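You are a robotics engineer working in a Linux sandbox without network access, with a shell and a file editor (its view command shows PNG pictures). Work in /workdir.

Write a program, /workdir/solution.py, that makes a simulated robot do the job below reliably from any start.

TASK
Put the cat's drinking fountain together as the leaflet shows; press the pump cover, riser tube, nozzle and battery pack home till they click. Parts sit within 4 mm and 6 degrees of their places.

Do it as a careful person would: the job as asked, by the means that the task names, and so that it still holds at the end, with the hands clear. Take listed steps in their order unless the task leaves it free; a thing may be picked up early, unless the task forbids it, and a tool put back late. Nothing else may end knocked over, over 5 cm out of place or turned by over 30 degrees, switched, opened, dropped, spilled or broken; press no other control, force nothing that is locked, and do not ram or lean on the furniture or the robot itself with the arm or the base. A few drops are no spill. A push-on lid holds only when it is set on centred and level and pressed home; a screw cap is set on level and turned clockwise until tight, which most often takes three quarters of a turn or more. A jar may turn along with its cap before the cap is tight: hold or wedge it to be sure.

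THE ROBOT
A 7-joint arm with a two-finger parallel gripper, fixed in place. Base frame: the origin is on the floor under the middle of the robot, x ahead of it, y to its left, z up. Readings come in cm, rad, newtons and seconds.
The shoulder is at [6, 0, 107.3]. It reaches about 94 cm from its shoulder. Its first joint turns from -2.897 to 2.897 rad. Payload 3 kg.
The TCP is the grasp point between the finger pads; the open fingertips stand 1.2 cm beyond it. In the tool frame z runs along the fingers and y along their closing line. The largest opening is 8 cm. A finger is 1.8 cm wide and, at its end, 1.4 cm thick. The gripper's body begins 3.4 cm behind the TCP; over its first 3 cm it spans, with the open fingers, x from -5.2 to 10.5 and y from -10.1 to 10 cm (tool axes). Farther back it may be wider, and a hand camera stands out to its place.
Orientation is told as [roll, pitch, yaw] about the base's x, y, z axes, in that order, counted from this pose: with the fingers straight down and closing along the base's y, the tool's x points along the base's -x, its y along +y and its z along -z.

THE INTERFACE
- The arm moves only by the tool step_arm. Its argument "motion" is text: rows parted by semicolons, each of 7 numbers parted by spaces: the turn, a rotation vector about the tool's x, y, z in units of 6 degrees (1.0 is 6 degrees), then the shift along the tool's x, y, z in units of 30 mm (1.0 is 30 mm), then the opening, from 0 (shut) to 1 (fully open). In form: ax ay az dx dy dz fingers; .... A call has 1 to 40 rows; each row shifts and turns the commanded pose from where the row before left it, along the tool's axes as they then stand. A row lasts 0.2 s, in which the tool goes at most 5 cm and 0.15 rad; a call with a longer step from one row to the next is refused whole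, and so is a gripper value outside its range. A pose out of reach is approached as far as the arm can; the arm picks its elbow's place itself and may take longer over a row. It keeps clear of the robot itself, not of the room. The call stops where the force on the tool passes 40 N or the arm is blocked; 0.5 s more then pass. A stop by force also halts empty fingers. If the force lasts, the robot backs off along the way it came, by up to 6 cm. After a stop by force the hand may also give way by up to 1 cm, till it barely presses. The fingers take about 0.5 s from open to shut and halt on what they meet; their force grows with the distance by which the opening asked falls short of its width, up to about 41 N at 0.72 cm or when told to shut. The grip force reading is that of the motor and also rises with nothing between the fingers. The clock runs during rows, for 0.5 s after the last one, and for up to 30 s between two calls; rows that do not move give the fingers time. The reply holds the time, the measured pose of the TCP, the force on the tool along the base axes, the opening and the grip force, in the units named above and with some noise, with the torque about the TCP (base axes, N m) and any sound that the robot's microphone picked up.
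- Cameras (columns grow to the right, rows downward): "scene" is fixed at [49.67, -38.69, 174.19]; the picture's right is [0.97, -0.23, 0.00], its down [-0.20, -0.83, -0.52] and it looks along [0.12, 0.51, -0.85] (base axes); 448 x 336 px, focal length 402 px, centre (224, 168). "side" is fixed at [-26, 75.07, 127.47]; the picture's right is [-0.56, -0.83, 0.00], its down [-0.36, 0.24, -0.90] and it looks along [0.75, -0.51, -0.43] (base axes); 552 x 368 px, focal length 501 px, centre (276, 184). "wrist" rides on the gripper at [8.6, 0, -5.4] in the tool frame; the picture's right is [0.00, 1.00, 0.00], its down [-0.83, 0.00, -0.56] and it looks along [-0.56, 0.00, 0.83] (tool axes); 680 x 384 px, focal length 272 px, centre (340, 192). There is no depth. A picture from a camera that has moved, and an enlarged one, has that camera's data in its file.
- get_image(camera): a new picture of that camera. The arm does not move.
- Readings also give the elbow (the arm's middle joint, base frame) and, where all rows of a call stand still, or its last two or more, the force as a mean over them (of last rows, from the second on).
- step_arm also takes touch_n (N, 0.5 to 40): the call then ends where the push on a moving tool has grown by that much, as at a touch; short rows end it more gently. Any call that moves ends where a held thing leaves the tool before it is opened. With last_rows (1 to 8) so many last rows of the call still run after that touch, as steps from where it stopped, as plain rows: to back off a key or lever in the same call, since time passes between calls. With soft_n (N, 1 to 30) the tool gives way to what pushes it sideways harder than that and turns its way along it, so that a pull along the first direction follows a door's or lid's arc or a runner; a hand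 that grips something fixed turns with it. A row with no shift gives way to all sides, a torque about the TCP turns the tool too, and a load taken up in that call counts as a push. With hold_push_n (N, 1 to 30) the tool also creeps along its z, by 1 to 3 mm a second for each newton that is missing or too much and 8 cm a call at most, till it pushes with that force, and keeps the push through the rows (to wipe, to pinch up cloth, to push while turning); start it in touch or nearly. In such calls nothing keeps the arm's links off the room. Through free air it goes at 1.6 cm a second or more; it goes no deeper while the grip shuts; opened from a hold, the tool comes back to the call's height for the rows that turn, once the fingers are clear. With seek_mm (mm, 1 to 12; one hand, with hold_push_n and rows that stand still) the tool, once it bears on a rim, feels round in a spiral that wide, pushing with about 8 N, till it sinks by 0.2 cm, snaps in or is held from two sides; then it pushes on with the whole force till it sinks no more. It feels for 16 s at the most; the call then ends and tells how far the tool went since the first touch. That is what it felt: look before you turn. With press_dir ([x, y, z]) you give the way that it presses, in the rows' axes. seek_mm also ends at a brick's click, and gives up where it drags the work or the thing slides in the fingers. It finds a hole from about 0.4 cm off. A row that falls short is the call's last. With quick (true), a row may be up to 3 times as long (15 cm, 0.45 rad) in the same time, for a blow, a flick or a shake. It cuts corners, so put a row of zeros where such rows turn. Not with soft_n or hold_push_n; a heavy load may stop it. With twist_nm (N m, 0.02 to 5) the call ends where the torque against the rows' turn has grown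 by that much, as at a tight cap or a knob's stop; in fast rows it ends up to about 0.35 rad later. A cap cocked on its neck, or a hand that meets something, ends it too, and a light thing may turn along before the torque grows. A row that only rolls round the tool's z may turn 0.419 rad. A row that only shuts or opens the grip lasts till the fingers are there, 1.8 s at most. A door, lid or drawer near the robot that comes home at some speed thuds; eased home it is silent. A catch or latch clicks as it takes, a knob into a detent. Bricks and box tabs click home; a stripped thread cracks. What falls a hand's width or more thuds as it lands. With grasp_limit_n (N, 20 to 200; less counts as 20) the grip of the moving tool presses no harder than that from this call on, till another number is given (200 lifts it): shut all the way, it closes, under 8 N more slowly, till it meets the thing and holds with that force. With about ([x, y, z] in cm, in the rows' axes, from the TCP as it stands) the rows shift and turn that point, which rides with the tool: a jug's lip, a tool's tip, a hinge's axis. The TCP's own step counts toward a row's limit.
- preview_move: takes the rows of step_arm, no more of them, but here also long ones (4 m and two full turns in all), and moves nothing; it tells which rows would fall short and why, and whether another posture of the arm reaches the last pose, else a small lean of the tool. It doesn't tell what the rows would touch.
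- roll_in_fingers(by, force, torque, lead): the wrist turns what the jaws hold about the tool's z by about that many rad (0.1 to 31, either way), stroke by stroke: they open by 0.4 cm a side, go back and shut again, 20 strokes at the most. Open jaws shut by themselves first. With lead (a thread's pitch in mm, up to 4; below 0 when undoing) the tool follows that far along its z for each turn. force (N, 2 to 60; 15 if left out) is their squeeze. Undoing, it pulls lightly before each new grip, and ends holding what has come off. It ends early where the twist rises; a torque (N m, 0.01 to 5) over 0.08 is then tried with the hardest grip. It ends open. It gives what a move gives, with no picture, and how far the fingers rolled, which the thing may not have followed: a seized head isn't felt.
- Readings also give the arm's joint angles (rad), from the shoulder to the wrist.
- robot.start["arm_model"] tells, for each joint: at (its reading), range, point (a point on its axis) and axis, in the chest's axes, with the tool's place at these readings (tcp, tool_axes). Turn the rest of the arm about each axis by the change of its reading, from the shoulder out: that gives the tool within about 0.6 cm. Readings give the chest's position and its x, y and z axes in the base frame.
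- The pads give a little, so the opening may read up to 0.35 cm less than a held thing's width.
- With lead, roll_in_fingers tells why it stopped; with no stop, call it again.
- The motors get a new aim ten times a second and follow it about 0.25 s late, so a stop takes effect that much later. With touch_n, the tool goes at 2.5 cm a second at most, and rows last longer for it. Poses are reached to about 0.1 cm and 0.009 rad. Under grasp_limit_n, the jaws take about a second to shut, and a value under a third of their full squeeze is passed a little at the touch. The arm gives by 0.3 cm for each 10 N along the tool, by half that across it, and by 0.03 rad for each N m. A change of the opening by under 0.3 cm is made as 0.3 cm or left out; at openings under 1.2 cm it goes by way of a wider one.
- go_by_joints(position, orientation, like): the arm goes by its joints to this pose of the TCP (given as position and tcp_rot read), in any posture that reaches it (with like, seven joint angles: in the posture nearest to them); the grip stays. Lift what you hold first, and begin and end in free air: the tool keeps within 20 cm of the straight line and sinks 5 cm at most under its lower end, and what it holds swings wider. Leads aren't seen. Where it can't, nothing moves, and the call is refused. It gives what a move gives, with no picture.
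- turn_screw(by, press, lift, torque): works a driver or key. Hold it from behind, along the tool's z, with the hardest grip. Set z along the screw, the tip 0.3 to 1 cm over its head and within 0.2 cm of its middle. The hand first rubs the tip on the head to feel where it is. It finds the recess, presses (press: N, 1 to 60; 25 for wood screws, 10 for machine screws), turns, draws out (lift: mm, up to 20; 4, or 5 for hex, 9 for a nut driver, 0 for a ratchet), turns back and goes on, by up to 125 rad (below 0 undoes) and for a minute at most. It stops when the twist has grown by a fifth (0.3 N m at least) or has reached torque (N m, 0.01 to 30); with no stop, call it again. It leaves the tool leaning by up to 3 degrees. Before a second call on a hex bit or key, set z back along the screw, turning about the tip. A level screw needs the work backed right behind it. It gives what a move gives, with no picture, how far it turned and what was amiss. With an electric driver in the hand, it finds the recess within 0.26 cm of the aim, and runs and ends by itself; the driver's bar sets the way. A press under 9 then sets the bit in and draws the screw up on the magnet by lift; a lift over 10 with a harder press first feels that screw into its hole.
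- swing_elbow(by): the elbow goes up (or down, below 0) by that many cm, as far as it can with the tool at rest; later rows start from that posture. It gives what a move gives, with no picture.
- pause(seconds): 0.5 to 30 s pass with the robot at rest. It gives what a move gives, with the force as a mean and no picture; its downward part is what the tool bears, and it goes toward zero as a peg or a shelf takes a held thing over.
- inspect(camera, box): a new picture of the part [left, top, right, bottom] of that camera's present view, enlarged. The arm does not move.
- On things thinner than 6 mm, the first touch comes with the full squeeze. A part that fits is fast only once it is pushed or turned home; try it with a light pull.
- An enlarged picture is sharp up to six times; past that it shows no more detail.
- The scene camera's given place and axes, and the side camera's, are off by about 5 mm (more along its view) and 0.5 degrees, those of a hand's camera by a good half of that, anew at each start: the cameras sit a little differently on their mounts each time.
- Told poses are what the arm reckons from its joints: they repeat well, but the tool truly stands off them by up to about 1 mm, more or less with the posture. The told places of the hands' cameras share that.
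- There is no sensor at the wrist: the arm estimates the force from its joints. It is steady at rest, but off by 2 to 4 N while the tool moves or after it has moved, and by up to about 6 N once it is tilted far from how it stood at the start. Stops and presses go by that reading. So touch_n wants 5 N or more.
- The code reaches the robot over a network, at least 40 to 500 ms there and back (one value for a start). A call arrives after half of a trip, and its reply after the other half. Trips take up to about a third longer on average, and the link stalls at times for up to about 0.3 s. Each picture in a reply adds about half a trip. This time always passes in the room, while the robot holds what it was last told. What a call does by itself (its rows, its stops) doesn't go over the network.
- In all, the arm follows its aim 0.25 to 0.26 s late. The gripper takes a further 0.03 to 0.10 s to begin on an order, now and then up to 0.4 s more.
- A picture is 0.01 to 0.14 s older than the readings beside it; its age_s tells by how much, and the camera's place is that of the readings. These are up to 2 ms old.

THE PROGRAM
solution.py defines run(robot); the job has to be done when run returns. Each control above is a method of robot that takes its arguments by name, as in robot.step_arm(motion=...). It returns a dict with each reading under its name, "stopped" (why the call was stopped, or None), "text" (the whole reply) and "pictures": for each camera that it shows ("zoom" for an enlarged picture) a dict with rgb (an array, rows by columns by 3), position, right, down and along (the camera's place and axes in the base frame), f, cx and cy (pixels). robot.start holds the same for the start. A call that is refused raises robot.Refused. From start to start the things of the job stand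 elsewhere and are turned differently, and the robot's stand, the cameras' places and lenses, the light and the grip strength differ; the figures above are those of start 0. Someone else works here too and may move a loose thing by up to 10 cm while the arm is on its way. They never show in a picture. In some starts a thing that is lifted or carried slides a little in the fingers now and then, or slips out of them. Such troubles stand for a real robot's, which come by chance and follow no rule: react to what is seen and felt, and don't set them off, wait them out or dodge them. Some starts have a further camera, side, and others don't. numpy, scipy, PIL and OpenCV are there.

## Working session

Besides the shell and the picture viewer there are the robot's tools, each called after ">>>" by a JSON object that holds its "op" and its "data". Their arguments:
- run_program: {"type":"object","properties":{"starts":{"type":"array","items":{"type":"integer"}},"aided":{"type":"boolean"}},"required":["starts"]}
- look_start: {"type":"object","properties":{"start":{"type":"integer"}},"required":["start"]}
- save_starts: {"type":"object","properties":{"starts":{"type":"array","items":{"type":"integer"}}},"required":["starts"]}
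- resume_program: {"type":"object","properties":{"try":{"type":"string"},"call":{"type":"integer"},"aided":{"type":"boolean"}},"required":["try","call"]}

Start 0 reads:
time: 0.0
position: [40.18, -14.36, 107.59]
tcp_rot: [0.0, 0.0, 0.002]
force: [0.0, 0.0, 0.0]
ft_torque: [0.0, 0.0, 0.0]
width: 8.01
finger_force: 0.0
joint angles: [-0.379, -0.555, -0.017, 2.601, -0.01, 1.096, -0.389]
elbow: [-2.99, 3.4, 138.49]
chest position: [0.01, -0.01, 107.3]
chest axes: [[1.0, 0.0004, 0.0], [-0.0004, 1.0, 0.0], [0.0, 0.0, 1.0]]
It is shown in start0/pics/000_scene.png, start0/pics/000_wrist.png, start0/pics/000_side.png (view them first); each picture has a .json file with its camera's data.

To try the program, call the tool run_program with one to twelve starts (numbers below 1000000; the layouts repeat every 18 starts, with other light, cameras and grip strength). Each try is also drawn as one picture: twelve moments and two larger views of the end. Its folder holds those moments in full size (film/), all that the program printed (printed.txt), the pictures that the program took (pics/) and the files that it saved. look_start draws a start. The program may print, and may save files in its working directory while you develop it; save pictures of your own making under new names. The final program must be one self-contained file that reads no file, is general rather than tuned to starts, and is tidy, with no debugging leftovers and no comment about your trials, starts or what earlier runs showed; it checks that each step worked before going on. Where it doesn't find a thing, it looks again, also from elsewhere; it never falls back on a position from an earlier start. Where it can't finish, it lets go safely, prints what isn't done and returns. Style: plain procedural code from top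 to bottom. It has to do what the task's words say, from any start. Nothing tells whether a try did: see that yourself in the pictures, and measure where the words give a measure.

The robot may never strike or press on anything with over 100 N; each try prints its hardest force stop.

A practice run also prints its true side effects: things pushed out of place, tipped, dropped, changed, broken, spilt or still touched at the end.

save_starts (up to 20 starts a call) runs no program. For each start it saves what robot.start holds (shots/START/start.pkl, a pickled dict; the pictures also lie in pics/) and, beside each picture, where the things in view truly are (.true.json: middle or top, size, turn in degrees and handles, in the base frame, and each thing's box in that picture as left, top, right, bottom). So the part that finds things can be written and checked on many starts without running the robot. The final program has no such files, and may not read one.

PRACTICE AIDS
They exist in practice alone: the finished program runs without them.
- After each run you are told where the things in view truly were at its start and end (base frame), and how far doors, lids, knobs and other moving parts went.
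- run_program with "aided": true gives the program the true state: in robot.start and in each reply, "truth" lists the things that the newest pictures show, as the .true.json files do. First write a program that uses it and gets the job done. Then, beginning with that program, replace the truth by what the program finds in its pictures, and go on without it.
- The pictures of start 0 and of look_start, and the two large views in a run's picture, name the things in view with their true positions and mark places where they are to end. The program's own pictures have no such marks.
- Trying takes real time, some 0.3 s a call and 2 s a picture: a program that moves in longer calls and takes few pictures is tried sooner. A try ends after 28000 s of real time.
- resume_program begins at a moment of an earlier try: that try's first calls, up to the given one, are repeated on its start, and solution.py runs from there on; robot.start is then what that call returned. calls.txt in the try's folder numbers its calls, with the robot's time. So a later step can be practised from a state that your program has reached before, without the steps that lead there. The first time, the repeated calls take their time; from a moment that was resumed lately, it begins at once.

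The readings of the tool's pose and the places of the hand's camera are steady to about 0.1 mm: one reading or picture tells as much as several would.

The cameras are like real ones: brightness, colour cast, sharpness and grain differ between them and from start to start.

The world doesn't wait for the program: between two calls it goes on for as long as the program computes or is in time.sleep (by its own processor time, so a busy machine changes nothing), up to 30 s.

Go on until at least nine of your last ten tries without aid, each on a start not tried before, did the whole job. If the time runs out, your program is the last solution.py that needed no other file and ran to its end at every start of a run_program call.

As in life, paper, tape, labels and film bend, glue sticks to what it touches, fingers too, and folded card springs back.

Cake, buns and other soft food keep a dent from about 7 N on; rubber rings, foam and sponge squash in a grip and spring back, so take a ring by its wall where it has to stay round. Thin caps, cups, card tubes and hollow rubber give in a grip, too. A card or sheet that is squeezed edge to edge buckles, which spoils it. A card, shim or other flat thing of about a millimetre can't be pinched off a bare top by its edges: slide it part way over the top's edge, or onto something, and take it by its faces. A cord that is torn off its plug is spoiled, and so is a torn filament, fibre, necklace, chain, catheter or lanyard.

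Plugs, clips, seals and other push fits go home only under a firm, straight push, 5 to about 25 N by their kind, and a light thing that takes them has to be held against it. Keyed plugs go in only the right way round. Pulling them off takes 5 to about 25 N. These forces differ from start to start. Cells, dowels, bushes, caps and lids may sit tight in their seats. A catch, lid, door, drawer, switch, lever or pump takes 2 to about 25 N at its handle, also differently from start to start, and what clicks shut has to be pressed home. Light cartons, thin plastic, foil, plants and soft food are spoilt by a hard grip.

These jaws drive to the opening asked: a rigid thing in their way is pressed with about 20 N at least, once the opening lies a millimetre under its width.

```bash
cd /workdir; ls -laR . | head -50; cat start0/pics/*.json; nproc; free -g; python3 -V
```

```text
.:
total 16
drwxr-xr-x  4 agent agent 4096 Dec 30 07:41 .
drwxr-xr-x 22 root  root  4096 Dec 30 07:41 ..
drwxr-xr-x  2 agent agent 4096 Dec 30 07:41 pics
drwxr-xr-x  3 agent agent 4096 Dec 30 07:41 start0

./pics:
total 8
drwxr-xr-x 2 agent agent 4096 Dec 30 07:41 .
drwxr-xr-x 4 agent agent 4096 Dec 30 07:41 ..

./start0:
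total 12
drwxr-xr-x 3 agent agent 4096 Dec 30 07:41 .
drwxr-xr-x 4 agent agent 4096 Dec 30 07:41 ..
drwxr-xr-x 2 agent agent 4096 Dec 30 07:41 pics

./start0/pics:
total 916
drwxr-xr-x 2 agent agent   4096 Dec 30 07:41 .
drwxr-xr-x 3 agent agent   4096 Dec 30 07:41 ..
-rw-r--r-- 1 agent agent    197 Jan  1  1970 000_scene.json
-rw-r--r-- 1 agent agent 257042 Jan  1  1970 000_scene.png
-rw-r--r-- 1 agent agent    197 Jan  1  1970 000_side.json
-rw-r--r-- 1 agent agent 340066 Jan  1  1970 000_side.png
-rw-r--r-- 1 agent agent    193 Jan  1  1970 000_wrist.json
-rw-r--r-- 1 agent agent 311444 Jan  1  1970 000_wrist.png
{"position": [49.67, -38.69, 174.19], "right": [0.9721, -0.2346, 0.0], "down": [-0.1997, -0.8274, -0.5249], "along": [0.1231, 0.5102, -0.8512], "f": 402.3, "cx": 224.0, "cy": 168.0, "age_s": 0.038}{"position": [-26.0, 75.07, 127.47], "right": [-0.5613, -0.8276, 0.0], "down": [-0.3579, 0.2427, -0.9016], "along": [0.7462, -0.5061, -0.4325], "f": 500.7, "cx": 276.0, "cy": 184.0, "age_s": 0.036}{"position": [31.49, -14.34, 113.01], "right": [-0.0003, 1.0, -0.002], "down": [0.8271, 0.0013, 0.562], "along": [0.562, -0.0015, -0.8271], "f": 271.8, "cx": 340.0, "cy": 192.0, "age_s": 0.017}2
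               total        used        free      shared  buff/cache   available
Mem:               3           0           3           0           0           3
Swap:              0           0           0
Python 3.13.15
```

View /workdir/start0/pics/000_scene.png

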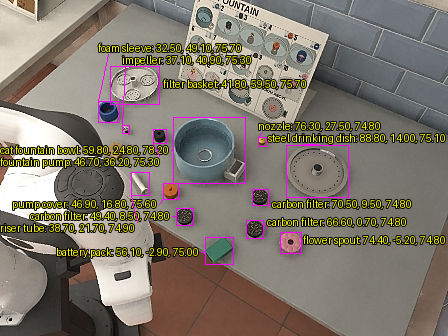

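View /workdir/start0/pics/000_wrist.png

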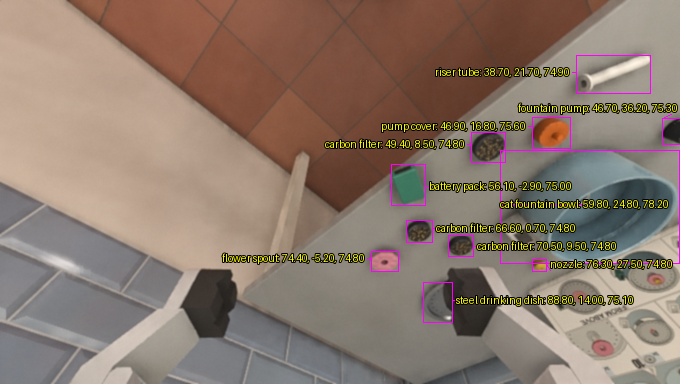

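View /workdir/start0/pics/000_side.png

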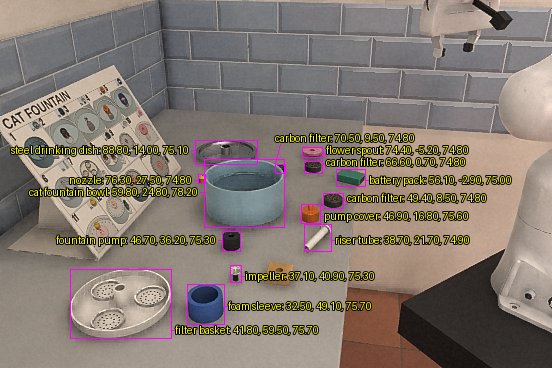

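>>> {"op": "save_starts", "data": {"starts": [0,1,2,3,4,5,6,7,8,9,10,11,12,13,14,15,16,17]}}

```text
shots/0: start.pkl, pics/000_scene.true.json, pics/000_wrist.true.json, pics/000_side.true.json
shots/1: start.pkl, pics/000_scene.true.json, pics/000_wrist.true.json, pics/000_side.true.json
shots/2: start.pkl, pics/000_scene.true.json, pics/000_wrist.true.json, pics/000_side.true.json
shots/3: start.pkl, pics/000_scene.true.json, pics/000_wrist.true.json, pics/000_side.true.json
shots/4: start.pkl, pics/000_scene.true.json, pics/000_wrist.true.json, pics/000_side.true.json
shots/5: start.pkl, pics/000_scene.true.json, pics/000_wrist.true.json, pics/000_side.true.json
shots/6: start.pkl, pics/000_scene.true.json, pics/000_wrist.true.json, pics/000_side.true.json
shots/7: start.pkl, pics/000_scene.true.json, pics/000_wrist.true.json, pics/000_side.true.json
shots/8: start.pkl, pics/000_scene.true.json, pics/000_wrist.true.json, pics/000_side.true.json
shots/9: start.pkl, pics/000_scene.true.json, pics/000_wrist.true.json, pics/000_side.true.json
shots/10: start.pkl, pics/000_scene.true.json, pics/000_wrist.true.json, pics/000_side.true.json
shots/11: start.pkl, pics/000_scene.true.json, pics/000_wrist.true.json, pics/000_side.true.json
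shots/12: start.pkl, pics/000_scene.true.json, pics/000_wrist.true.json, pics/000_side.true.json
shots/13: start.pkl, pics/000_scene.true.json, pics/000_wrist.true.json, pics/000_side.true.json
shots/14: start.pkl, pics/000_scene.true.json, pics/000_wrist.true.json, pics/000_side.true.json
shots/15: start.pkl, pics/000_scene.true.json, pics/000_wrist.true.json, pics/000_side.true.json
shots/16: start.pkl, pics/000_scene.true.json, pics/000_wrist.true.json, pics/000_side.true.json
shots/17: start.pkl, pics/000_scene.true.json, pics/000_wrist.true.json, pics/000_side.true.json
```

```bash
cd /workdir; ls -R shots/0; cat shots/0/pics/000_scene.true.json; echo; python3 -c "
import pickle
d=pickle.load(open('shots/0/start.pkl','rb'))
for k,v in d.items():
    if k=='pictures':
        for c,p in v.items(): print(c,{a:(b.shape if a=='rgb' else b) for a,b in p.items()})
    else: print(k,v)
"; pip list 2>/dev/null
```

```text
shots/0:
pics
start.pkl

shots/0/pics:
000_scene.json
000_scene.png
000_scene.true.json
000_side.json
000_side.png
000_side.true.json
000_wrist.json
000_wrist.png
000_wrist.true.json
{"time_s": 0.0, "things": [{"name": "cat fountain bowl", "centre": [59.8, 24.8, 78.2], "size": [20.6, 17.0, 8.4], "yaw": -45.0, "tilt": 0, "foot_top_z": [74.0, 82.4], "box": [173, 117, 245, 183]}, {"name": "fountain pump", "centre": [46.7, 36.2, 75.3], "size": [3.4, 3.4, 2.6], "yaw": 128.0, "tilt": 0, "foot_top_z": [74.0, 76.6], "box": [153, 129, 166, 143]}, {"name": "impeller", "centre": [37.1, 40.9, 75.3], "size": [1.8, 1.8, 2.6], "yaw": -83.0, "tilt": 0, "foot_top_z": [74.0, 76.6], "box": [122, 125, 129, 133]}, {"name": "foam sleeve", "centre": [32.5, 49.1, 75.7], "size": [5.6, 5.6, 3.4], "yaw": -138.0, "tilt": 0, "foot_top_z": [74.0, 77.4], "box": [98, 101, 119, 122]}, {"name":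 "filter basket", "centre": [41.8, 59.5, 75.7], "size": [15.7, 15.7, 3.4], "yaw": 44.0, "tilt": 0, "foot_top_z": [74.0, 77.4], "box": [110, 66, 159, 104]}, {"name": "carbon filter", "centre": [49.4, 8.5, 74.8], "size": [4.4, 4.4, 1.6], "yaw": 63.0, "tilt": 0, "foot_top_z": [74.0, 75.6], "box": [176, 208, 193, 225]}, {"name": "carbon filter", "centre": [66.6, 0.7, 74.8], "size": [4.4, 4.4, 1.6], "yaw": 65.0, "tilt": 0, "foot_top_z": [74.0, 75.6], "box": [246, 220, 263, 238]}, {"name": "carbon filter", "centre": [70.5, 9.5, 74.8], "size": [4.4, 4.4, 1.6], "yaw": -153.0, "tilt": 0, "foot_top_z": [74.0, 75.6], "box": [252, 189, 268, 205]}, {"name": "steel drinking dish", "centre": [88.8, 14.0, 75.1], "size": [17.4, 17.4, 2.2], "yaw": -29.0, "tilt": 0, "foot_top_z": [74.0, 76.2], "box": [286, 145, 348, 197]}, {"name": "flower spout", "centre": [74.4, -5.2, 74.8], "size": [5.5, 5.5, 1.5], "yaw": -25.0, "tilt": 0, "foot_top_z": [74.0, 75.5], "box": [280, 232, 301, 253]}, {"name": "pump cover", "centre": [46.9, 16.8, 75.6], "size": [4.0, 4.0, 3.3], "yaw": 134.0, "tilt": 0, "foot_top_z": [74.0, 77.3], "box": [163, 183, 178, 199]}, {"name": "riser tube", "centre": [38.7, 21.7, 74.9], "size": [2.4, 2.4, 7.5], "yaw": -172.0, "tilt": 94, "foot_top_z": [73.2, 76.6], "box": [131, 172, 149, 195]}, {"name": "nozzle", "centre": [76.3, 27.5, 74.8], "size": [2.2, 2.2, 1.7], "yaw": -49.0, "tilt": 0, "foot_top_z": [74.0, 75.7], "box": [258, 137, 266, 146]}, {"name": "battery pack", "centre": [56.1, -2.9, 75.0], "size": [2.0, 4.0, 6.2], "yaw": -145.0, "tilt": 90, "foot_top_z": [74.0, 76.0], "box": [205, 237, 233, 264]}]}
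stopped None
text time: 0.0
position: [40.18, -14.36, 107.59]
tcp_rot: [0.0, 0.0, 0.002]
force: [0.0, 0.0, 0.0]
ft_torque: [0.0, 0.0, 0.0]
width: 8.01
finger_force: 0.0
joint angles: [-0.379, -0.555, -0.017, 2.601, -0.01, 1.096, -0.389]
elbow: [-2.99, 3.4, 138.49]
chest position: [0.01, -0.01, 107.3]
chest axes: [[1.0, 0.0004, 0.0], [-0.0004, 1.0, 0.0], [0.0, 0.0, 1.0]]
time 0.0
position [40.18, -14.36, 107.59]
tcp_rot [0.0, 0.0, 0.002]
force [0.0, 0.0, 0.0]
ft_torque [0.0, 0.0, 0.0]
width 8.01
finger_force 0.0
joint angles [-0.379, -0.555, -0.017, 2.601, -0.01, 1.096, -0.389]
elbow [-2.99, 3.4, 138.49]
chest position [0.01, -0.01, 107.3]
chest axes [[1.0, 0.0004, 0.0], [-0.0004, 1.0, 0.0], [0.0, 0.0, 1.0]]
scene {'position': array([ 49.67, -38.69, 174.19]), 'right': array([ 0.9721, -0.2346,  0.    ]), 'down': array([-0.1997, -0.8274, -0.5249]), 'along': array([ 0.1231,  0.5102, -0.8512]), 'f': 402.3, 'cx': 224.0, 'cy': 168.0, 'age_s': 0.038, 'rgb': (336, 448, 3)}
wrist {'position': array([ 31.49, -14.34, 113.01]), 'right': array([-3.e-04,  1.e+00, -2.e-03]), 'down': array([0.8271, 0.0013, 0.562 ]), 'along': array([ 0.562 , -0.0015, -0.8271]), 'f': 271.8, 'cx': 340.0, 'cy': 192.0, 'age_s': 0.017, 'rgb': (384, 680, 3)}
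side {'position': array([-26.  ,  75.07, 127.47]), 'right': array([-0.5613, -0.8276,  0.    ]), 'down': array([-0.3579,  0.2427, -0.9016]), 'along': array([ 0.7462, -0.5061, -0.4325]), 'f': 500.7, 'cx': 276.0, 'cy': 184.0, 'age_s': 0.036, 'rgb': (368, 552, 3)}
arm_model {'at': [-0.37926, -0.55571, -0.01728, 2.60106, -0.01012, 1.09624, -0.38991], 'range': [[-2.86234, 2.86234], [-1.72788, 1.72788], [-2.86234, 2.86234], [0.10472, 3.03687], [-2.86234, 2.86234], [-0.57596, 3.12414], [-3.64774, 2.07694]], 'point': [[6.0, 0.0, 0.0], [6.0, 0.0, 0.0], [-9.49, 6.17, 26.85], [-3.03, 3.44, 31.2], [32.03, -11.03, 20.98], [32.03, -11.03, 20.98], [40.17, -14.36, 10.28]], 'axis': [[0.0, 0.0, 1.0], [0.3702, 0.929, 0.0], [-0.4901, 0.1953, 0.8495], [0.3838, 0.9234, 0.0091], [0.8229, -0.3375, -0.457], [0.3795, 0.9252, 0.0001], [0.0, 0.0001, -1.0]], 'slides': [False, False, False, False, False, False, False], 'tcp': [40.17, -14.36, 0.28], 'tool_axes': [[-1.0, -0.0006, 0.0], [-0.0006, 1.0, 0.0001], [0.0, 0.0001, -1.0]]}
```

```bash
cd /workdir; mkdir -p tmp; python3 -c "
import json,pickle
import numpy as np
from PIL import Image
for s in range(18):
    t=json.load(open(f'shots/{s}/pics/000_scene.true.json'))['things']
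    d=pickle.load(open(f'shots/{s}/start.pkl','rb'))
    print('---',s,d['position'],d['chest position'],list(d['pictures']), d['pictures']['scene']['position'],d['pictures']['scene']['f'],d['pictures']['wrist']['f'])
    for x in t: print('  ',x['name'],x['centre'],x['size'],x['yaw'],x['tilt'])
ims=[Image.fromarray(pickle.load(open(f'shots/{s}/start.pkl','rb'))['pictures']['scene']['rgb']) for s in range(18)]
print([i.size for i in ims])
for k in range(2):
    W=Image.new('RGB',(448*3,336*3))
    for i in range(9): W.paste(ims[k*9+i],((i%3)*448,(i//3)*336))
    W.save(f'tmp/scenes{k}.png')
" | cut -c1-150 | awk 'NR<=62 || /^---/ || /^\[/'
```

```text
--- 0 [40.18, -14.36, 107.59] [0.01, -0.01, 107.3] ['scene', 'wrist', 'side'] [ 49.67 -38.69 174.19] 402.3 271.8
   cat fountain bowl [59.8, 24.8, 78.2] [20.6, 17.0, 8.4] -45.0 0
   fountain pump [46.7, 36.2, 75.3] [3.4, 3.4, 2.6] 128.0 0
   impeller [37.1, 40.9, 75.3] [1.8, 1.8, 2.6] -83.0 0
   foam sleeve [32.5, 49.1, 75.7] [5.6, 5.6, 3.4] -138.0 0
   filter basket [41.8, 59.5, 75.7] [15.7, 15.7, 3.4] 44.0 0
   carbon filter [49.4, 8.5, 74.8] [4.4, 4.4, 1.6] 63.0 0
   carbon filter [66.6, 0.7, 74.8] [4.4, 4.4, 1.6] 65.0 0
   carbon filter [70.5, 9.5, 74.8] [4.4, 4.4, 1.6] -153.0 0
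   steel drinking dish [88.8, 14.0, 75.1] [17.4, 17.4, 2.2] -29.0 0
   flower spout [74.4, -5.2, 74.8] [5.5, 5.5, 1.5] -25.0 0
   pump cover [46.9, 16.8, 75.6] [4.0, 4.0, 3.3] 134.0 0
   riser tube [38.7, 21.7, 74.9] [2.4, 2.4, 7.5] -172.0 94
   nozzle [76.3, 27.5, 74.8] [2.2, 2.2, 1.7] -49.0 0
   battery pack [56.1, -2.9, 75.0] [2.0, 4.0, 6.2] -145.0 90
--- 1 [38.97, 40.16, 100.83] [0.01, 0.01, 107.31] ['scene', 'wrist', 'side'] [-33.8   28.15 170.94] 460.5 271.8
   cat fountain bowl [25.4, 61.2, 78.2] [20.6, 17.0, 8.4] -92.0 0
   fountain pump [4.1, 63.9, 75.3] [3.4, 3.4, 2.6] 159.0 0
   impeller [13.6, 64.2, 75.3] [1.8, 1.8, 2.6] 102.0 0
   foam sleeve [13.4, 40.5, 75.7] [5.6, 5.6, 3.4] 58.0 0
   filter basket [-10.1, 73.5, 75.7] [15.7, 15.7, 3.4] -7.0 0
   carbon filter [46.1, 43.5, 74.8] [4.4, 4.4, 1.6] -28.0 0
   carbon filter [64.3, 49.1, 74.8] [4.4, 4.4, 1.6] 43.0 0
   carbon filter [41.6, 63.6, 74.8] [4.4, 4.4, 1.6] 139.0 0
   steel drinking dish [57.3, 68.3, 75.1] [17.4, 17.4, 2.2] 9.0 0
   flower spout [30.5, 42.9, 74.8] [5.5, 5.5, 1.5] -140.0 0
   pump cover [-6.8, 52.7, 75.6] [4.0, 4.0, 3.3] 87.0 0
   riser tube [8.4, 50.8, 74.9] [2.4, 2.4, 7.5] 109.0 94
   nozzle [40.9, 69.9, 74.8] [2.2, 2.2, 1.7] -53.0 0
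   battery pack [55.1, 45.7, 75.0] [2.0, 4.0, 6.2] -45.0 90
--- 2 [40.32, -10.84, 108.61] [-0.01, -0.01, 107.32] ['scene', 'wrist', 'side'] [ 26.6  -78.07 172.49] 417.7 271.8
   cat fountain bowl [49.9, -24.4, 78.2] [20.6, 17.0, 8.4] -90.0 0
   fountain pump [47.3, 7.9, 75.3] [3.4, 3.4, 2.6] -15.0 0
   impeller [47.4, -0.9, 75.3] [1.8, 1.8, 2.6] 99.0 0
   foam sleeve [35.0, -10.6, 75.7] [5.6, 5.6, 3.4] -13.0 0
   filter basket [59.4, -2.1, 75.7] [15.7, 15.7, 3.4] 90.0 0
   carbon filter [34.0, -48.7, 74.8] [4.4, 4.4, 1.6] 32.0 0
   carbon filter [62.8, -44.9, 74.8] [4.4, 4.4, 1.6] 43.0 0
   carbon filter [33.0, -60.4, 74.8] [4.4, 4.4, 1.6] -59.0 0
   steel drinking dish [49.0, -51.1, 75.1] [17.4, 17.4, 2.2] 179.0 0
   flower spout [32.3, -37.3, 74.8] [5.5, 5.5, 1.5] -167.0 0
   pump cover [53.5, 14.8, 75.6] [4.0, 4.0, 3.3] -23.0 0
   riser tube [44.0, -7.5, 74.9] [2.4, 2.4, 7.5] 125.0 94
   nozzle [32.9, -26.6, 74.8] [2.2, 2.2, 1.7] -174.0 0
   battery pack [64.1, -61.0, 75.0] [2.0, 4.0, 6.2] 157.0 90
   small drying block [37.8, 0.5, 74.8] [4.4, 4.4, 1.6] -90.0 0
--- 3 [47.93, 21.9, 109.98] [-0.01, -0.0, 107.31] ['scene', 'wrist', 'side'] [-45.36  22.77 158.95] 334.1 271.8
   cat fountain bowl [31.6, 54.0, 78.2] [20.6, 17.0, 8.4] 2.0 0
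   fountain pump [-4.7, 36.8, 75.3] [3.4, 3.4, 2.6] 93.0 0
   impeller [12.3, 35.4, 75.3] [1.8, 1.8, 2.6] -34.0 0
   foam sleeve [13.7, 46.9, 75.7] [5.6, 5.6, 3.4] 86.0 0
   filter basket [-0.9, 61.1, 75.7] [15.7, 15.7, 3.4] -178.0 0
   carbon filter [28.8, 69.3, 74.8] [4.4, 4.4, 1.6] 75.0 0
   carbon filter [37.7, 36.7, 74.8] [4.4, 4.4, 1.6] -70.0 0
   carbon filter [54.9, 39.7, 74.8] [4.4, 4.4, 1.6] -51.0 0
   steel drinking dish [62.6, 61.9, 75.1] [17.4, 17.4, 2.2] 93.0 0
   flower spout [65.0, 38.5, 74.8] [5.5, 5.5, 1.5] -121.0 0
   pump cover [21.3, 37.8, 75.6] [4.0, 4.0, 3.3] 46.0 0
   riser tube [-15.4, 43.6, 74.9] [2.4, 2.4, 7.5] 44.0 94
   nozzle [45.8, 57.0, 74.8] [2.2, 2.2, 1.7] -88.0 0
   battery pack [48.2, 42.6, 75.0] [2.0, 4.0, 6.2] 91.0 90
--- 4 [33.88, 29.82, 109.85] [0.01, 0.01, 107.29] ['scene', 'wrist', 'side'] [ 87.82  -2.83 152.8 ] 416.7 271.8
--- 5 [33.68, 44.74, 104.42] [0.02, 0.01, 107.3] ['scene', 'wrist', 'side'] [-60.86  15.92 147.48] 404.4 271.8
--- 6 [26.42, 43.41, 108.7] [-0.02, 0.01, 107.29] ['scene', 'wrist', 'side'] [ 87.63   0.79 161.89] 400.1 271.8
--- 7 [39.74, 30.77, 107.28] [-0.01, -0.0, 107.3] ['scene', 'wrist', 'side'] [  8.09 100.27 155.21] 419.0 271.8
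--- 8 [41.27, 25.5, 101.7] [-0.0, 0.0, 107.3] ['scene', 'wrist', 'side'] [ 42.    98.11 171.45] 379.6 271.8
--- 9 [47.04, -11.87, 102.28] [0.01, -0.01, 107.3] ['scene', 'wrist', 'side'] [  6.01  87.66 168.  ] 461.6 271.8
--- 10 [41.1, -18.9, 110.49] [0.0, -0.01, 107.3] ['scene', 'wrist', 'side'] [  5.62 -86.25 162.07] 342.9 271.8
--- 11 [-4.18, 43.58, 102.79] [0.0, 0.0, 107.29] ['scene', 'wrist', 'side'] [-36.46  81.43 167.99] 304.0 271.8
--- 12 [5.07, 44.73, 109.9] [-0.01, -0.0, 107.29] ['scene', 'wrist', 'side'] [ 76.31   7.27 166.23] 376.4 271.8
--- 13 [43.93, 11.51, 108.54] [0.01, 0.0, 107.29] ['scene', 'wrist', 'side'] [-34.99  26.36 153.69] 461.6 271.8
--- 14 [1.97, 50.55, 100.9] [0.01, 0.02, 107.3] ['scene', 'wrist', 'side'] [ 65.03  14.04 174.34] 322.7 271.8
--- 15 [-0.13, 45.54, 104.14] [-0.01, 0.0, 107.3] ['scene', 'wrist', 'side'] [-30.77  69.24 166.72] 425.2 271.8
--- 16 [3.1, 51.93, 104.65] [0.01, 0.0, 107.3] ['scene', 'wrist', 'side'] [ 74.67   1.01 169.15] 429.2 271.8
--- 17 [11.44, 42.48, 101.04] [-0.01, -0.0, 107.3] ['scene', 'wrist', 'side'] [ 76.7   -5.54 152.84] 393.3 271.8
[(448, 336), (448, 336), (448, 336), (448, 336), (448, 336), (448, 336), (448, 336), (448, 336), (448, 336), (448, 336), (448, 336), (448, 336), (448,
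```

View /workdir/tmp/scenes0.png

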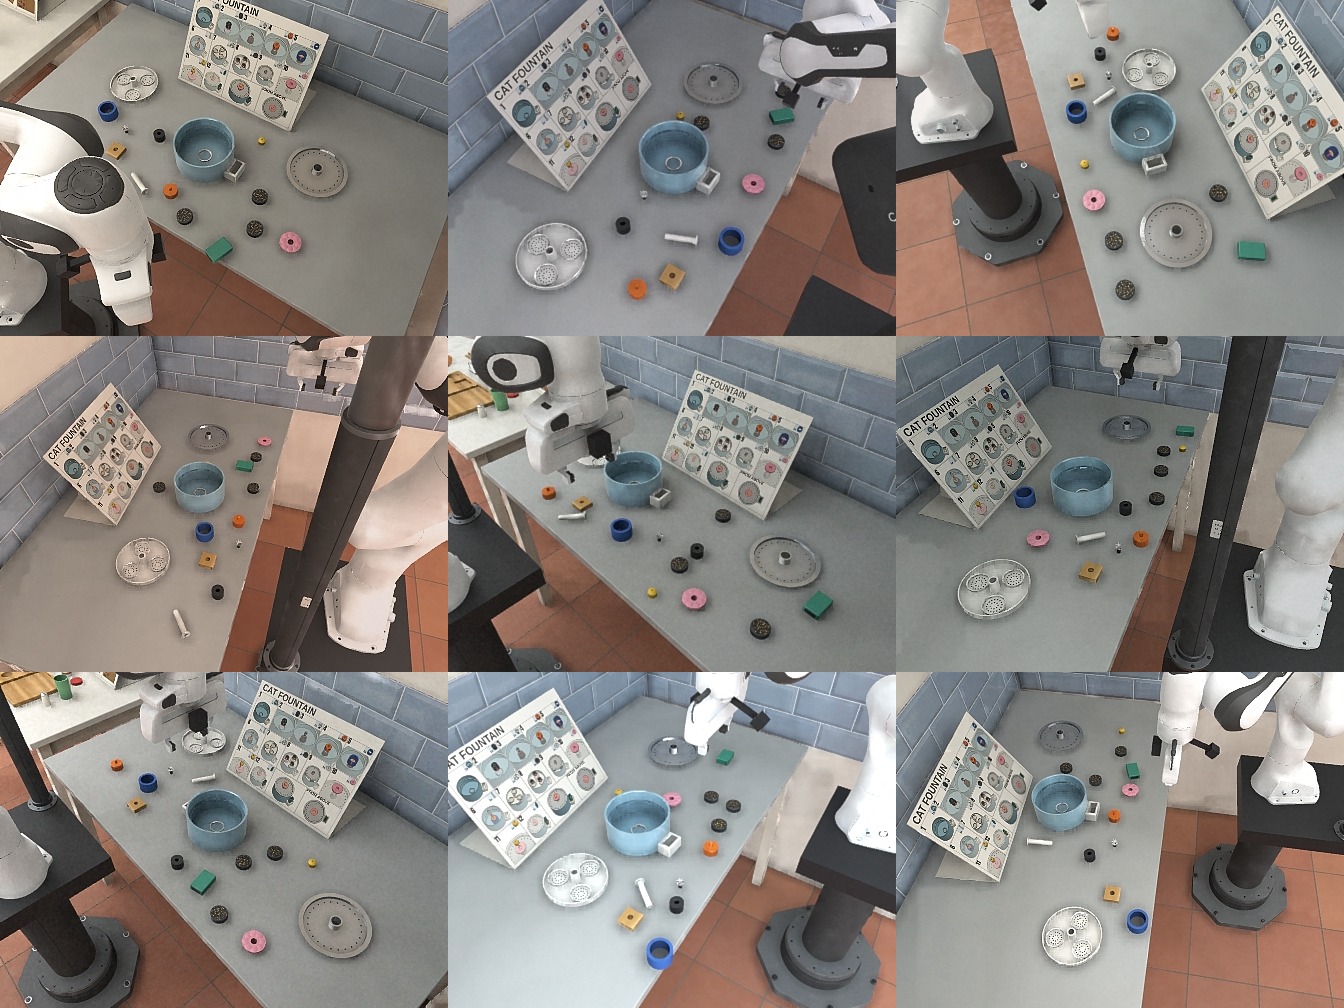

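View /workdir/tmp/scenes1.png

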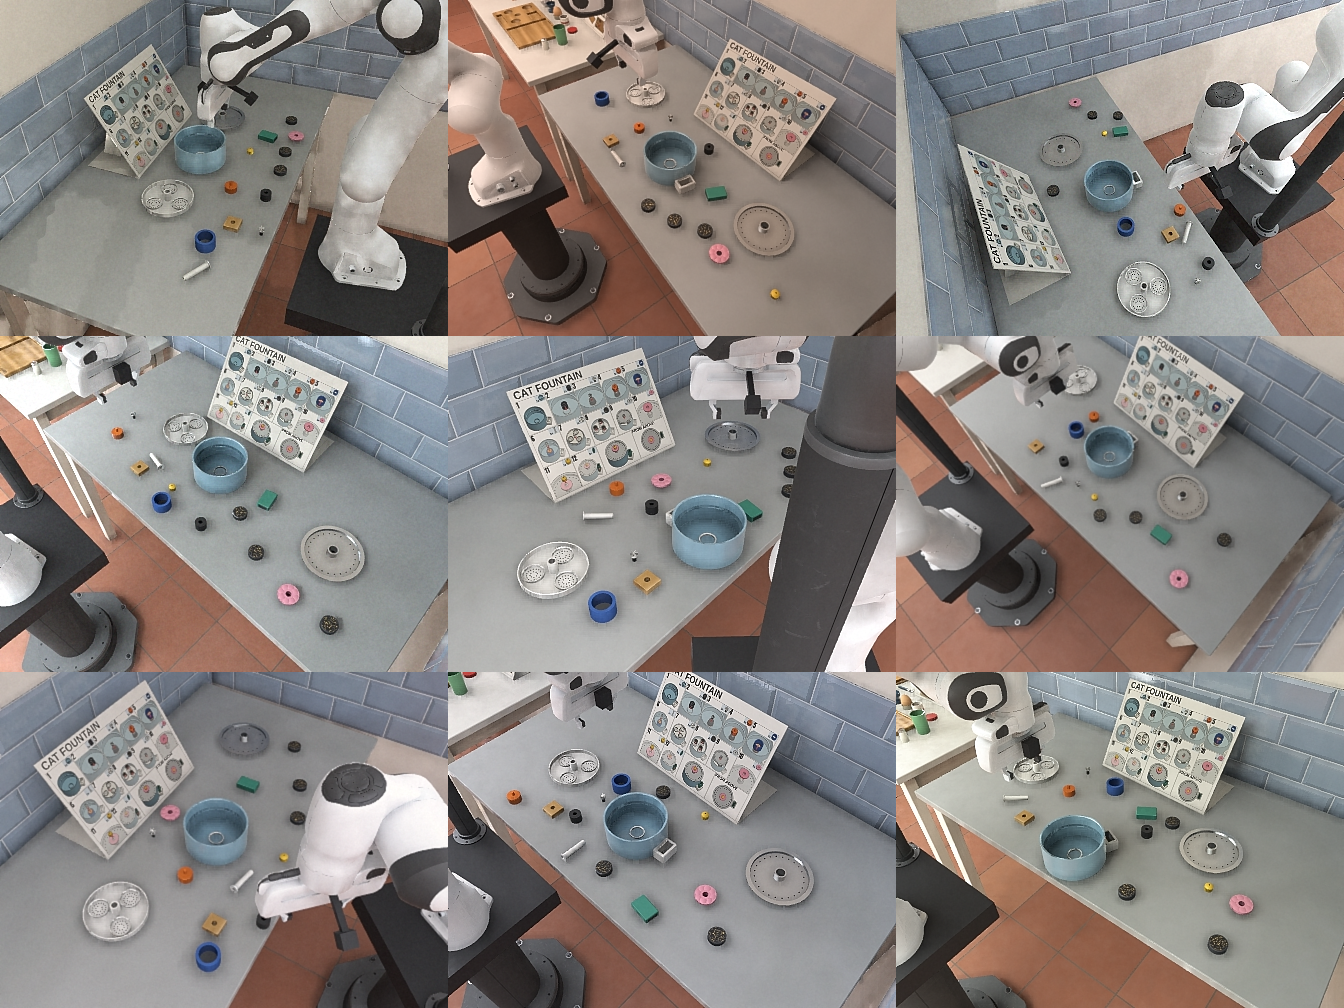

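```bash
cd /workdir; cat > solution.py <<'EOF'
import numpy as np
def run(robot):
    r=robot.inspect(camera="scene",box=[175,0,330,135]); print(r['text']); print({k:(v if k!='rgb' else v.shape) for k,v in r['pictures']['zoom'].items()})
    for b in ([180,0,255,60],[250,10,325,70],[175,45,250,115],[235,60,310,135]):
        robot.inspect(camera="scene",box=b)
    for b in ([165,110,255,190],[105,60,165,110],[280,140,355,200],[95,95,175,165],[125,165,200,230],[195,185,305,270]):
        robot.inspect(camera="scene",box=b)
    r=robot.inspect(camera="wrist",box=[500,150,680,280]); print({k:(v if k!='rgb' else v.shape) for k,v in r['pictures']['zoom'].items()})
    r=robot.step_arm(motion="0 0 0 0 0 0 1"); print(r['text'], list(r), list(r['pictures']))
    r=robot.preview_move(motion="0 0 0 -20 0 0 1"); print(r)
    r=robot.get_image(camera="wrist"); print(r['text'], list(r))
    print([a for a in dir(robot) if not a.startswith('_')])
EOF
```

```text
(no output)
```

>>> {"op": "run_program", "data": {"starts": [0], "aided": true}}

```text
start 0: the program ran to its end; ended at 9 s after 15 calls; force stops 0; side effects: none; picture: runs/002_start0/film.png
truly, at the start (base frame, cm): cat fountain bowl middle [59.8, 24.8, 78.2], turned -45.0 degrees; fountain pump middle [46.7, 36.2, 75.3], turned 128.0 degrees; impeller middle [37.1, 40.9, 75.3], turned -83.0 degrees; foam sleeve middle [32.5, 49.1, 75.7], turned -138.0 degrees; filter basket middle [41.8, 59.5, 75.7], turned 44.0 degrees; carbon filter middle [49.4, 8.5, 74.8], turned 63.0 degrees; carbon filter middle [66.6, 0.7, 74.8], turned 65.0 degrees; carbon filter middle [70.5, 9.5, 74.8], turned -153.0 degrees; steel drinking dish middle [88.8, 14.0, 75.1], turned -29.0 degrees; flower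 spout middle [74.4, -5.2, 74.8], turned -25.0 degrees; pump cover middle [46.9, 16.8, 75.6], turned 134.0 degrees; riser tube middle [38.7, 21.7, 74.9], turned -172.0 degrees; nozzle middle [76.3, 27.5, 74.8], turned -49.0 degrees; battery pack middle [56.1, -2.9, 75.0], turned -145.0 degrees
truly, at the end (base frame, cm): cat fountain bowl middle [59.8, 24.8, 78.2], turned -45.0 degrees; fountain pump middle [46.7, 36.2, 75.3], turned 128.0 degrees; impeller middle [37.1, 40.9, 75.3], turned -83.0 degrees; foam sleeve middle [32.5, 49.1, 75.7], turned -138.0 degrees; filter basket middle [41.8, 59.5, 75.7], turned 44.0 degrees; carbon filter middle [49.4, 8.5, 74.8], turned 63.0 degrees; carbon filter middle [66.6, 0.7, 74.8], turned 65.0 degrees; carbon filter middle [70.5, 9.5, 74.8], turned -153.0 degrees; steel drinking dish middle [88.8, 14.0, 75.1], turned -29.0 degrees; flower spout middle [74.4, -5.2, 74.8], turned -25.0 degrees; pump cover middle [46.9, 16.8, 75.6], turned 134.0 degrees; riser tube middle [38.7, 21.7, 74.9], turned -172.0 degrees; nozzle middle [76.3, 27.5, 74.8], turned -49.0 degrees; battery pack middle [56.1, -2.9, 75.0], turned -145.0 degrees
'position', 'tcp_rot', 'force', 'mean force', 'ft_torque', 'width', 'finger_force', 'joint angles', 'elbow', "joints allow a turn about the tool's z of", 'chest position', 'chest axes', 'truth', 'pictures'] []
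{'stopped': None, 'text': 'would fall short: row 1 (row 1: the arm is stretched; short by 17.9 cm and 0.0 rad; no clear posture reaches the last pose from here)', 'would fall short': 'row 1 (row 1: the arm is stretched; short by 17.9 cm and 0.0 rad; no clear posture reaches the last pose from here)', 'truth': [{'name': 'cat fountain bowl', 'centre': [59.8, 24.8, 78.2], 'size': [20.6, 17.0, 8.4], 'yaw': -45.0, 'tilt': 0, 'foot_top_z': [74.0, 82.4]}, {'name': 'fountain pump', 'centre': [46.7, 36.2, 75.3], 'size': [3.4, 3.4, 2.6], 'yaw': 128.0, 'tilt': 0, 'foot_top_z': [74.0, 76.6]}, {'name': 'impeller', 'centre': [37.1, 40.9, 75.3], 'size': [1.8, 1.8, 2.6], 'yaw': -83.0, 'tilt': 0, 'foot_top_z': [74.0, 76.6]}, {'name': 'foam sleeve', 'centre': [32.5, 49.1, 75.7], 'size': [5.6, 5.6, 3.4], 'yaw': -138.0, 'tilt': 0, 'foot_top_z': [74.0, 77.4]}, {'name': 'filter basket', 'centre': [41.8, 59.5, 75.7], 'size': [15.7, 15.7, 3.4], 'yaw': 44.0, 'tilt': 0, 'foot_top_z': [74.0, 77.4]}, {'name': 'carbon filter', 'centre': [49.4, 8.5, 74.8], 'size': [4.4, 4.4, 1.6], 'yaw': 63.0, 'tilt': 0, 'foot_top_z': [74.0, 75.6]}, {'name': 'carbon filter', 'centre': [66.6, 0.7, 74.8], 'size': [4.4, 4.4, 1.6], 'yaw': 65.0, 'tilt': 0, 'foot_top_z': [74.0, 75.6]}, {'name': 'carbon filter', 'centre': [70.5, 9.5, 74.8], 'size': [4.4, 4.4, 1.6], 'yaw': -153.0, 'tilt': 0, 'foot_top_z': [74.0, 75.6]}, {'name': 'steel drinking dish', 'centre': [88.8, 14.0, 75.1], 'size': [17.4, 17.4, 2.2], 'yaw': -29.0, 'tilt': 0, 'foot_top_z': [74.0, 76.2]}, {'name': 'flower spout', 'centre': [74.4, -5.2, 74.8], 'size': [5.5, 5.5, 1.5], 'yaw': -25.0, 'tilt': 0, 'foot_top_z': [74.0, 75.5]}, {'name': 'pump cover', 'centre': [46.9, 16.8, 75.6], 'size': [4.0, 4.0, 3.3], 'yaw': 134.0, 'tilt': 0, 'foot_top_z': [74.0, 77.3]}, {'name':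 'riser tube', 'centre': [38.7, 21.7, 74.9], 'size': [2.4, 2.4, 7.5], 'yaw': -172.0, 'tilt': 94, 'foot_top_z': [73.2, 76.6]}, {'name': 'nozzle', 'centre': [76.3, 27.5, 74.8], 'size': [2.2, 2.2, 1.7], 'yaw': -49.0, 'tilt': 0, 'foot_top_z': [74.0, 75.7]}, {'name': 'battery pack', 'centre': [56.1, -2.9, 75.0], 'size': [2.0, 4.0, 6.2], 'yaw': -145.0, 'tilt': 90, 'foot_top_z': [74.0, 76.0]}], 'pictures': {}}
taken ['stopped', 'text', 'taken', 'truth', 'pictures']
['Refused', 'start']
```

```bash
cd /workdir; ls -R runs/002_start0 | head -80; cut -c1-400 runs/002_start0/printed.txt; cat runs/002_start0/calls.txt
```

```text
runs/002_start0:
calls.txt
film
film.png
pics
printed.txt
solution.py

runs/002_start0/film:
00_0s.png
01_0s.png
02_0s.png
03_5s.png
04_5s.png
05_5s.png
06_5s.png
07_5s.png
08_5s.png
09_9s.png
10_9s.png
11_9s.png

runs/002_start0/pics:
000_scene.json
000_scene.png
000_side.json
000_side.png
000_wrist.json
000_wrist.png
001_zoom.json
001_zoom.png
002_zoom.json
002_zoom.png
003_zoom.json
003_zoom.png
004_zoom.json
004_zoom.png
005_zoom.json
005_zoom.png
006_zoom.json
006_zoom.png
007_zoom.json
007_zoom.png
008_zoom.json
008_zoom.png
009_zoom.json
009_zoom.png
010_zoom.json
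010_zoom.png
012_zoom.json
012_zoom.png
013_zoom.json
013_zoom.png
016_wrist.json
016_wrist.png
2.49 times; it has an f, cx and cy of its own
{'position': array([ 49.67, -38.69, 174.19]), 'right': array([ 0.9721, -0.2346,  0.    ]), 'down': array([-0.1997, -0.8274, -0.5249]), 'along': array([ 0.1231,  0.5102, -0.8512]), 'f': 1001.3, 'cx': 153.1, 'cy': 418.1, 'age_s': 0.015, 'rgb': (336, 448, 3)}
{'position': array([ 31.49, -14.35, 113.01]), 'right': array([ 1.e-04,  1.e+00, -2.e-03]), 'down': array([0.8271, 0.001 , 0.562 ]), 'along': array([ 0.562 , -0.0017, -0.8271]), 'f': 803.0, 'cx': -324.3, 'cy': 124.1, 'age_s': 0.041, 'rgb': (384, 680, 3)}
time: 7.7
position: [40.18, -14.37, 107.59]
tcp_rot: [0.0, 0.0, 0.0]
force: [0.0, -0.2, -0.1]
mean force: [0.01, -0.09, 0.05]
ft_torque: [0.02, 0.01, 0.0]
width: 8.01
finger_force: 0.0
joint angles: [-0.379, -0.555, -0.017, 2.601, -0.01, 1.096, -0.389]
elbow: [-2.99, 3.4, 138.49]
joints allow a turn about the tool's z of: [3.491, -4.189]
chest position: [0.01, -0.01, 107.3]
chest axes: [[1.0, 0.0, 0.0], [0.0, 1.0, 0.0], [0.0, 0.0, 1.0]] ['stopped', 'text', 'time', 'position', 'tcp_rot', 'force', 'mean force', 'ft_torque', 'width', 'finger_force', 'joint angles', 'elbow', "joints allow a turn about the tool's z of", 'chest position', 'chest axes', 'truth', 'pictures'] []
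{'stopped': None, 'text': 'would fall short: row 1 (row 1: the arm is stretched; short by 17.9 cm and 0.0 rad; no clear posture reaches the last pose from here)', 'would fall short': 'row 1 (row 1: the arm is stretched; short by 17.9 cm and 0.0 rad; no clear posture reaches the last pose from here)', 'truth': [{'name': 'cat fountain bowl', 'centre': [59.8, 24.8, 78.2], 'size': [20.6, 17.0, 8.4], '
taken ['stopped', 'text', 'taken', 'truth', 'pictures']
['Refused', 'start']
1 0.2 s inspect
2 0.8 s inspect
3 1.3 s inspect
4 1.9 s inspect
5 2.5 s inspect
6 3.0 s inspect
7 3.6 s inspect
8 4.2 s inspect
9 4.7 s inspect
10 5.3 s inspect
11 5.9 s inspect
12 6.4 s inspect
13 7.7 s step_arm
14 8.1 s preview_move
15 8.5 s get_image
```

```bash
cd /workdir; cat > mont.py <<'EOF'
import sys
from PIL import Image
def mont(files,out,cols=3,scale=1.0):
    ims=[Image.open(f).convert('RGB') for f in files]
    ims=[i.resize((int(i.width*scale),int(i.height*scale)),Image.LANCZOS) for i in ims]
    w=max(i.width for i in ims);h=max(i.height for i in ims)
    rows=(len(ims)+cols-1)//cols
    W=Image.new('RGB',(w*cols,h*rows))
    for k,i in enumerate(ims): W.paste(i,((k%cols)*w,(k//cols)*h))
    W.save(out)
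if __name__=='__main__':
    mont(sys.argv[4:],sys.argv[1],int(sys.argv[2]),float(sys.argv[3]))
EOF
python3 mont.py tmp/a.png 2 1.5 runs/002_start0/pics/00[2345]_zoom.png; python3 mont.py tmp/b.png 3 1 runs/002_start0/pics/00[16789]_zoom.png runs/002_start0/pics/01[02]_zoom.png
```

```text
(no output)
```

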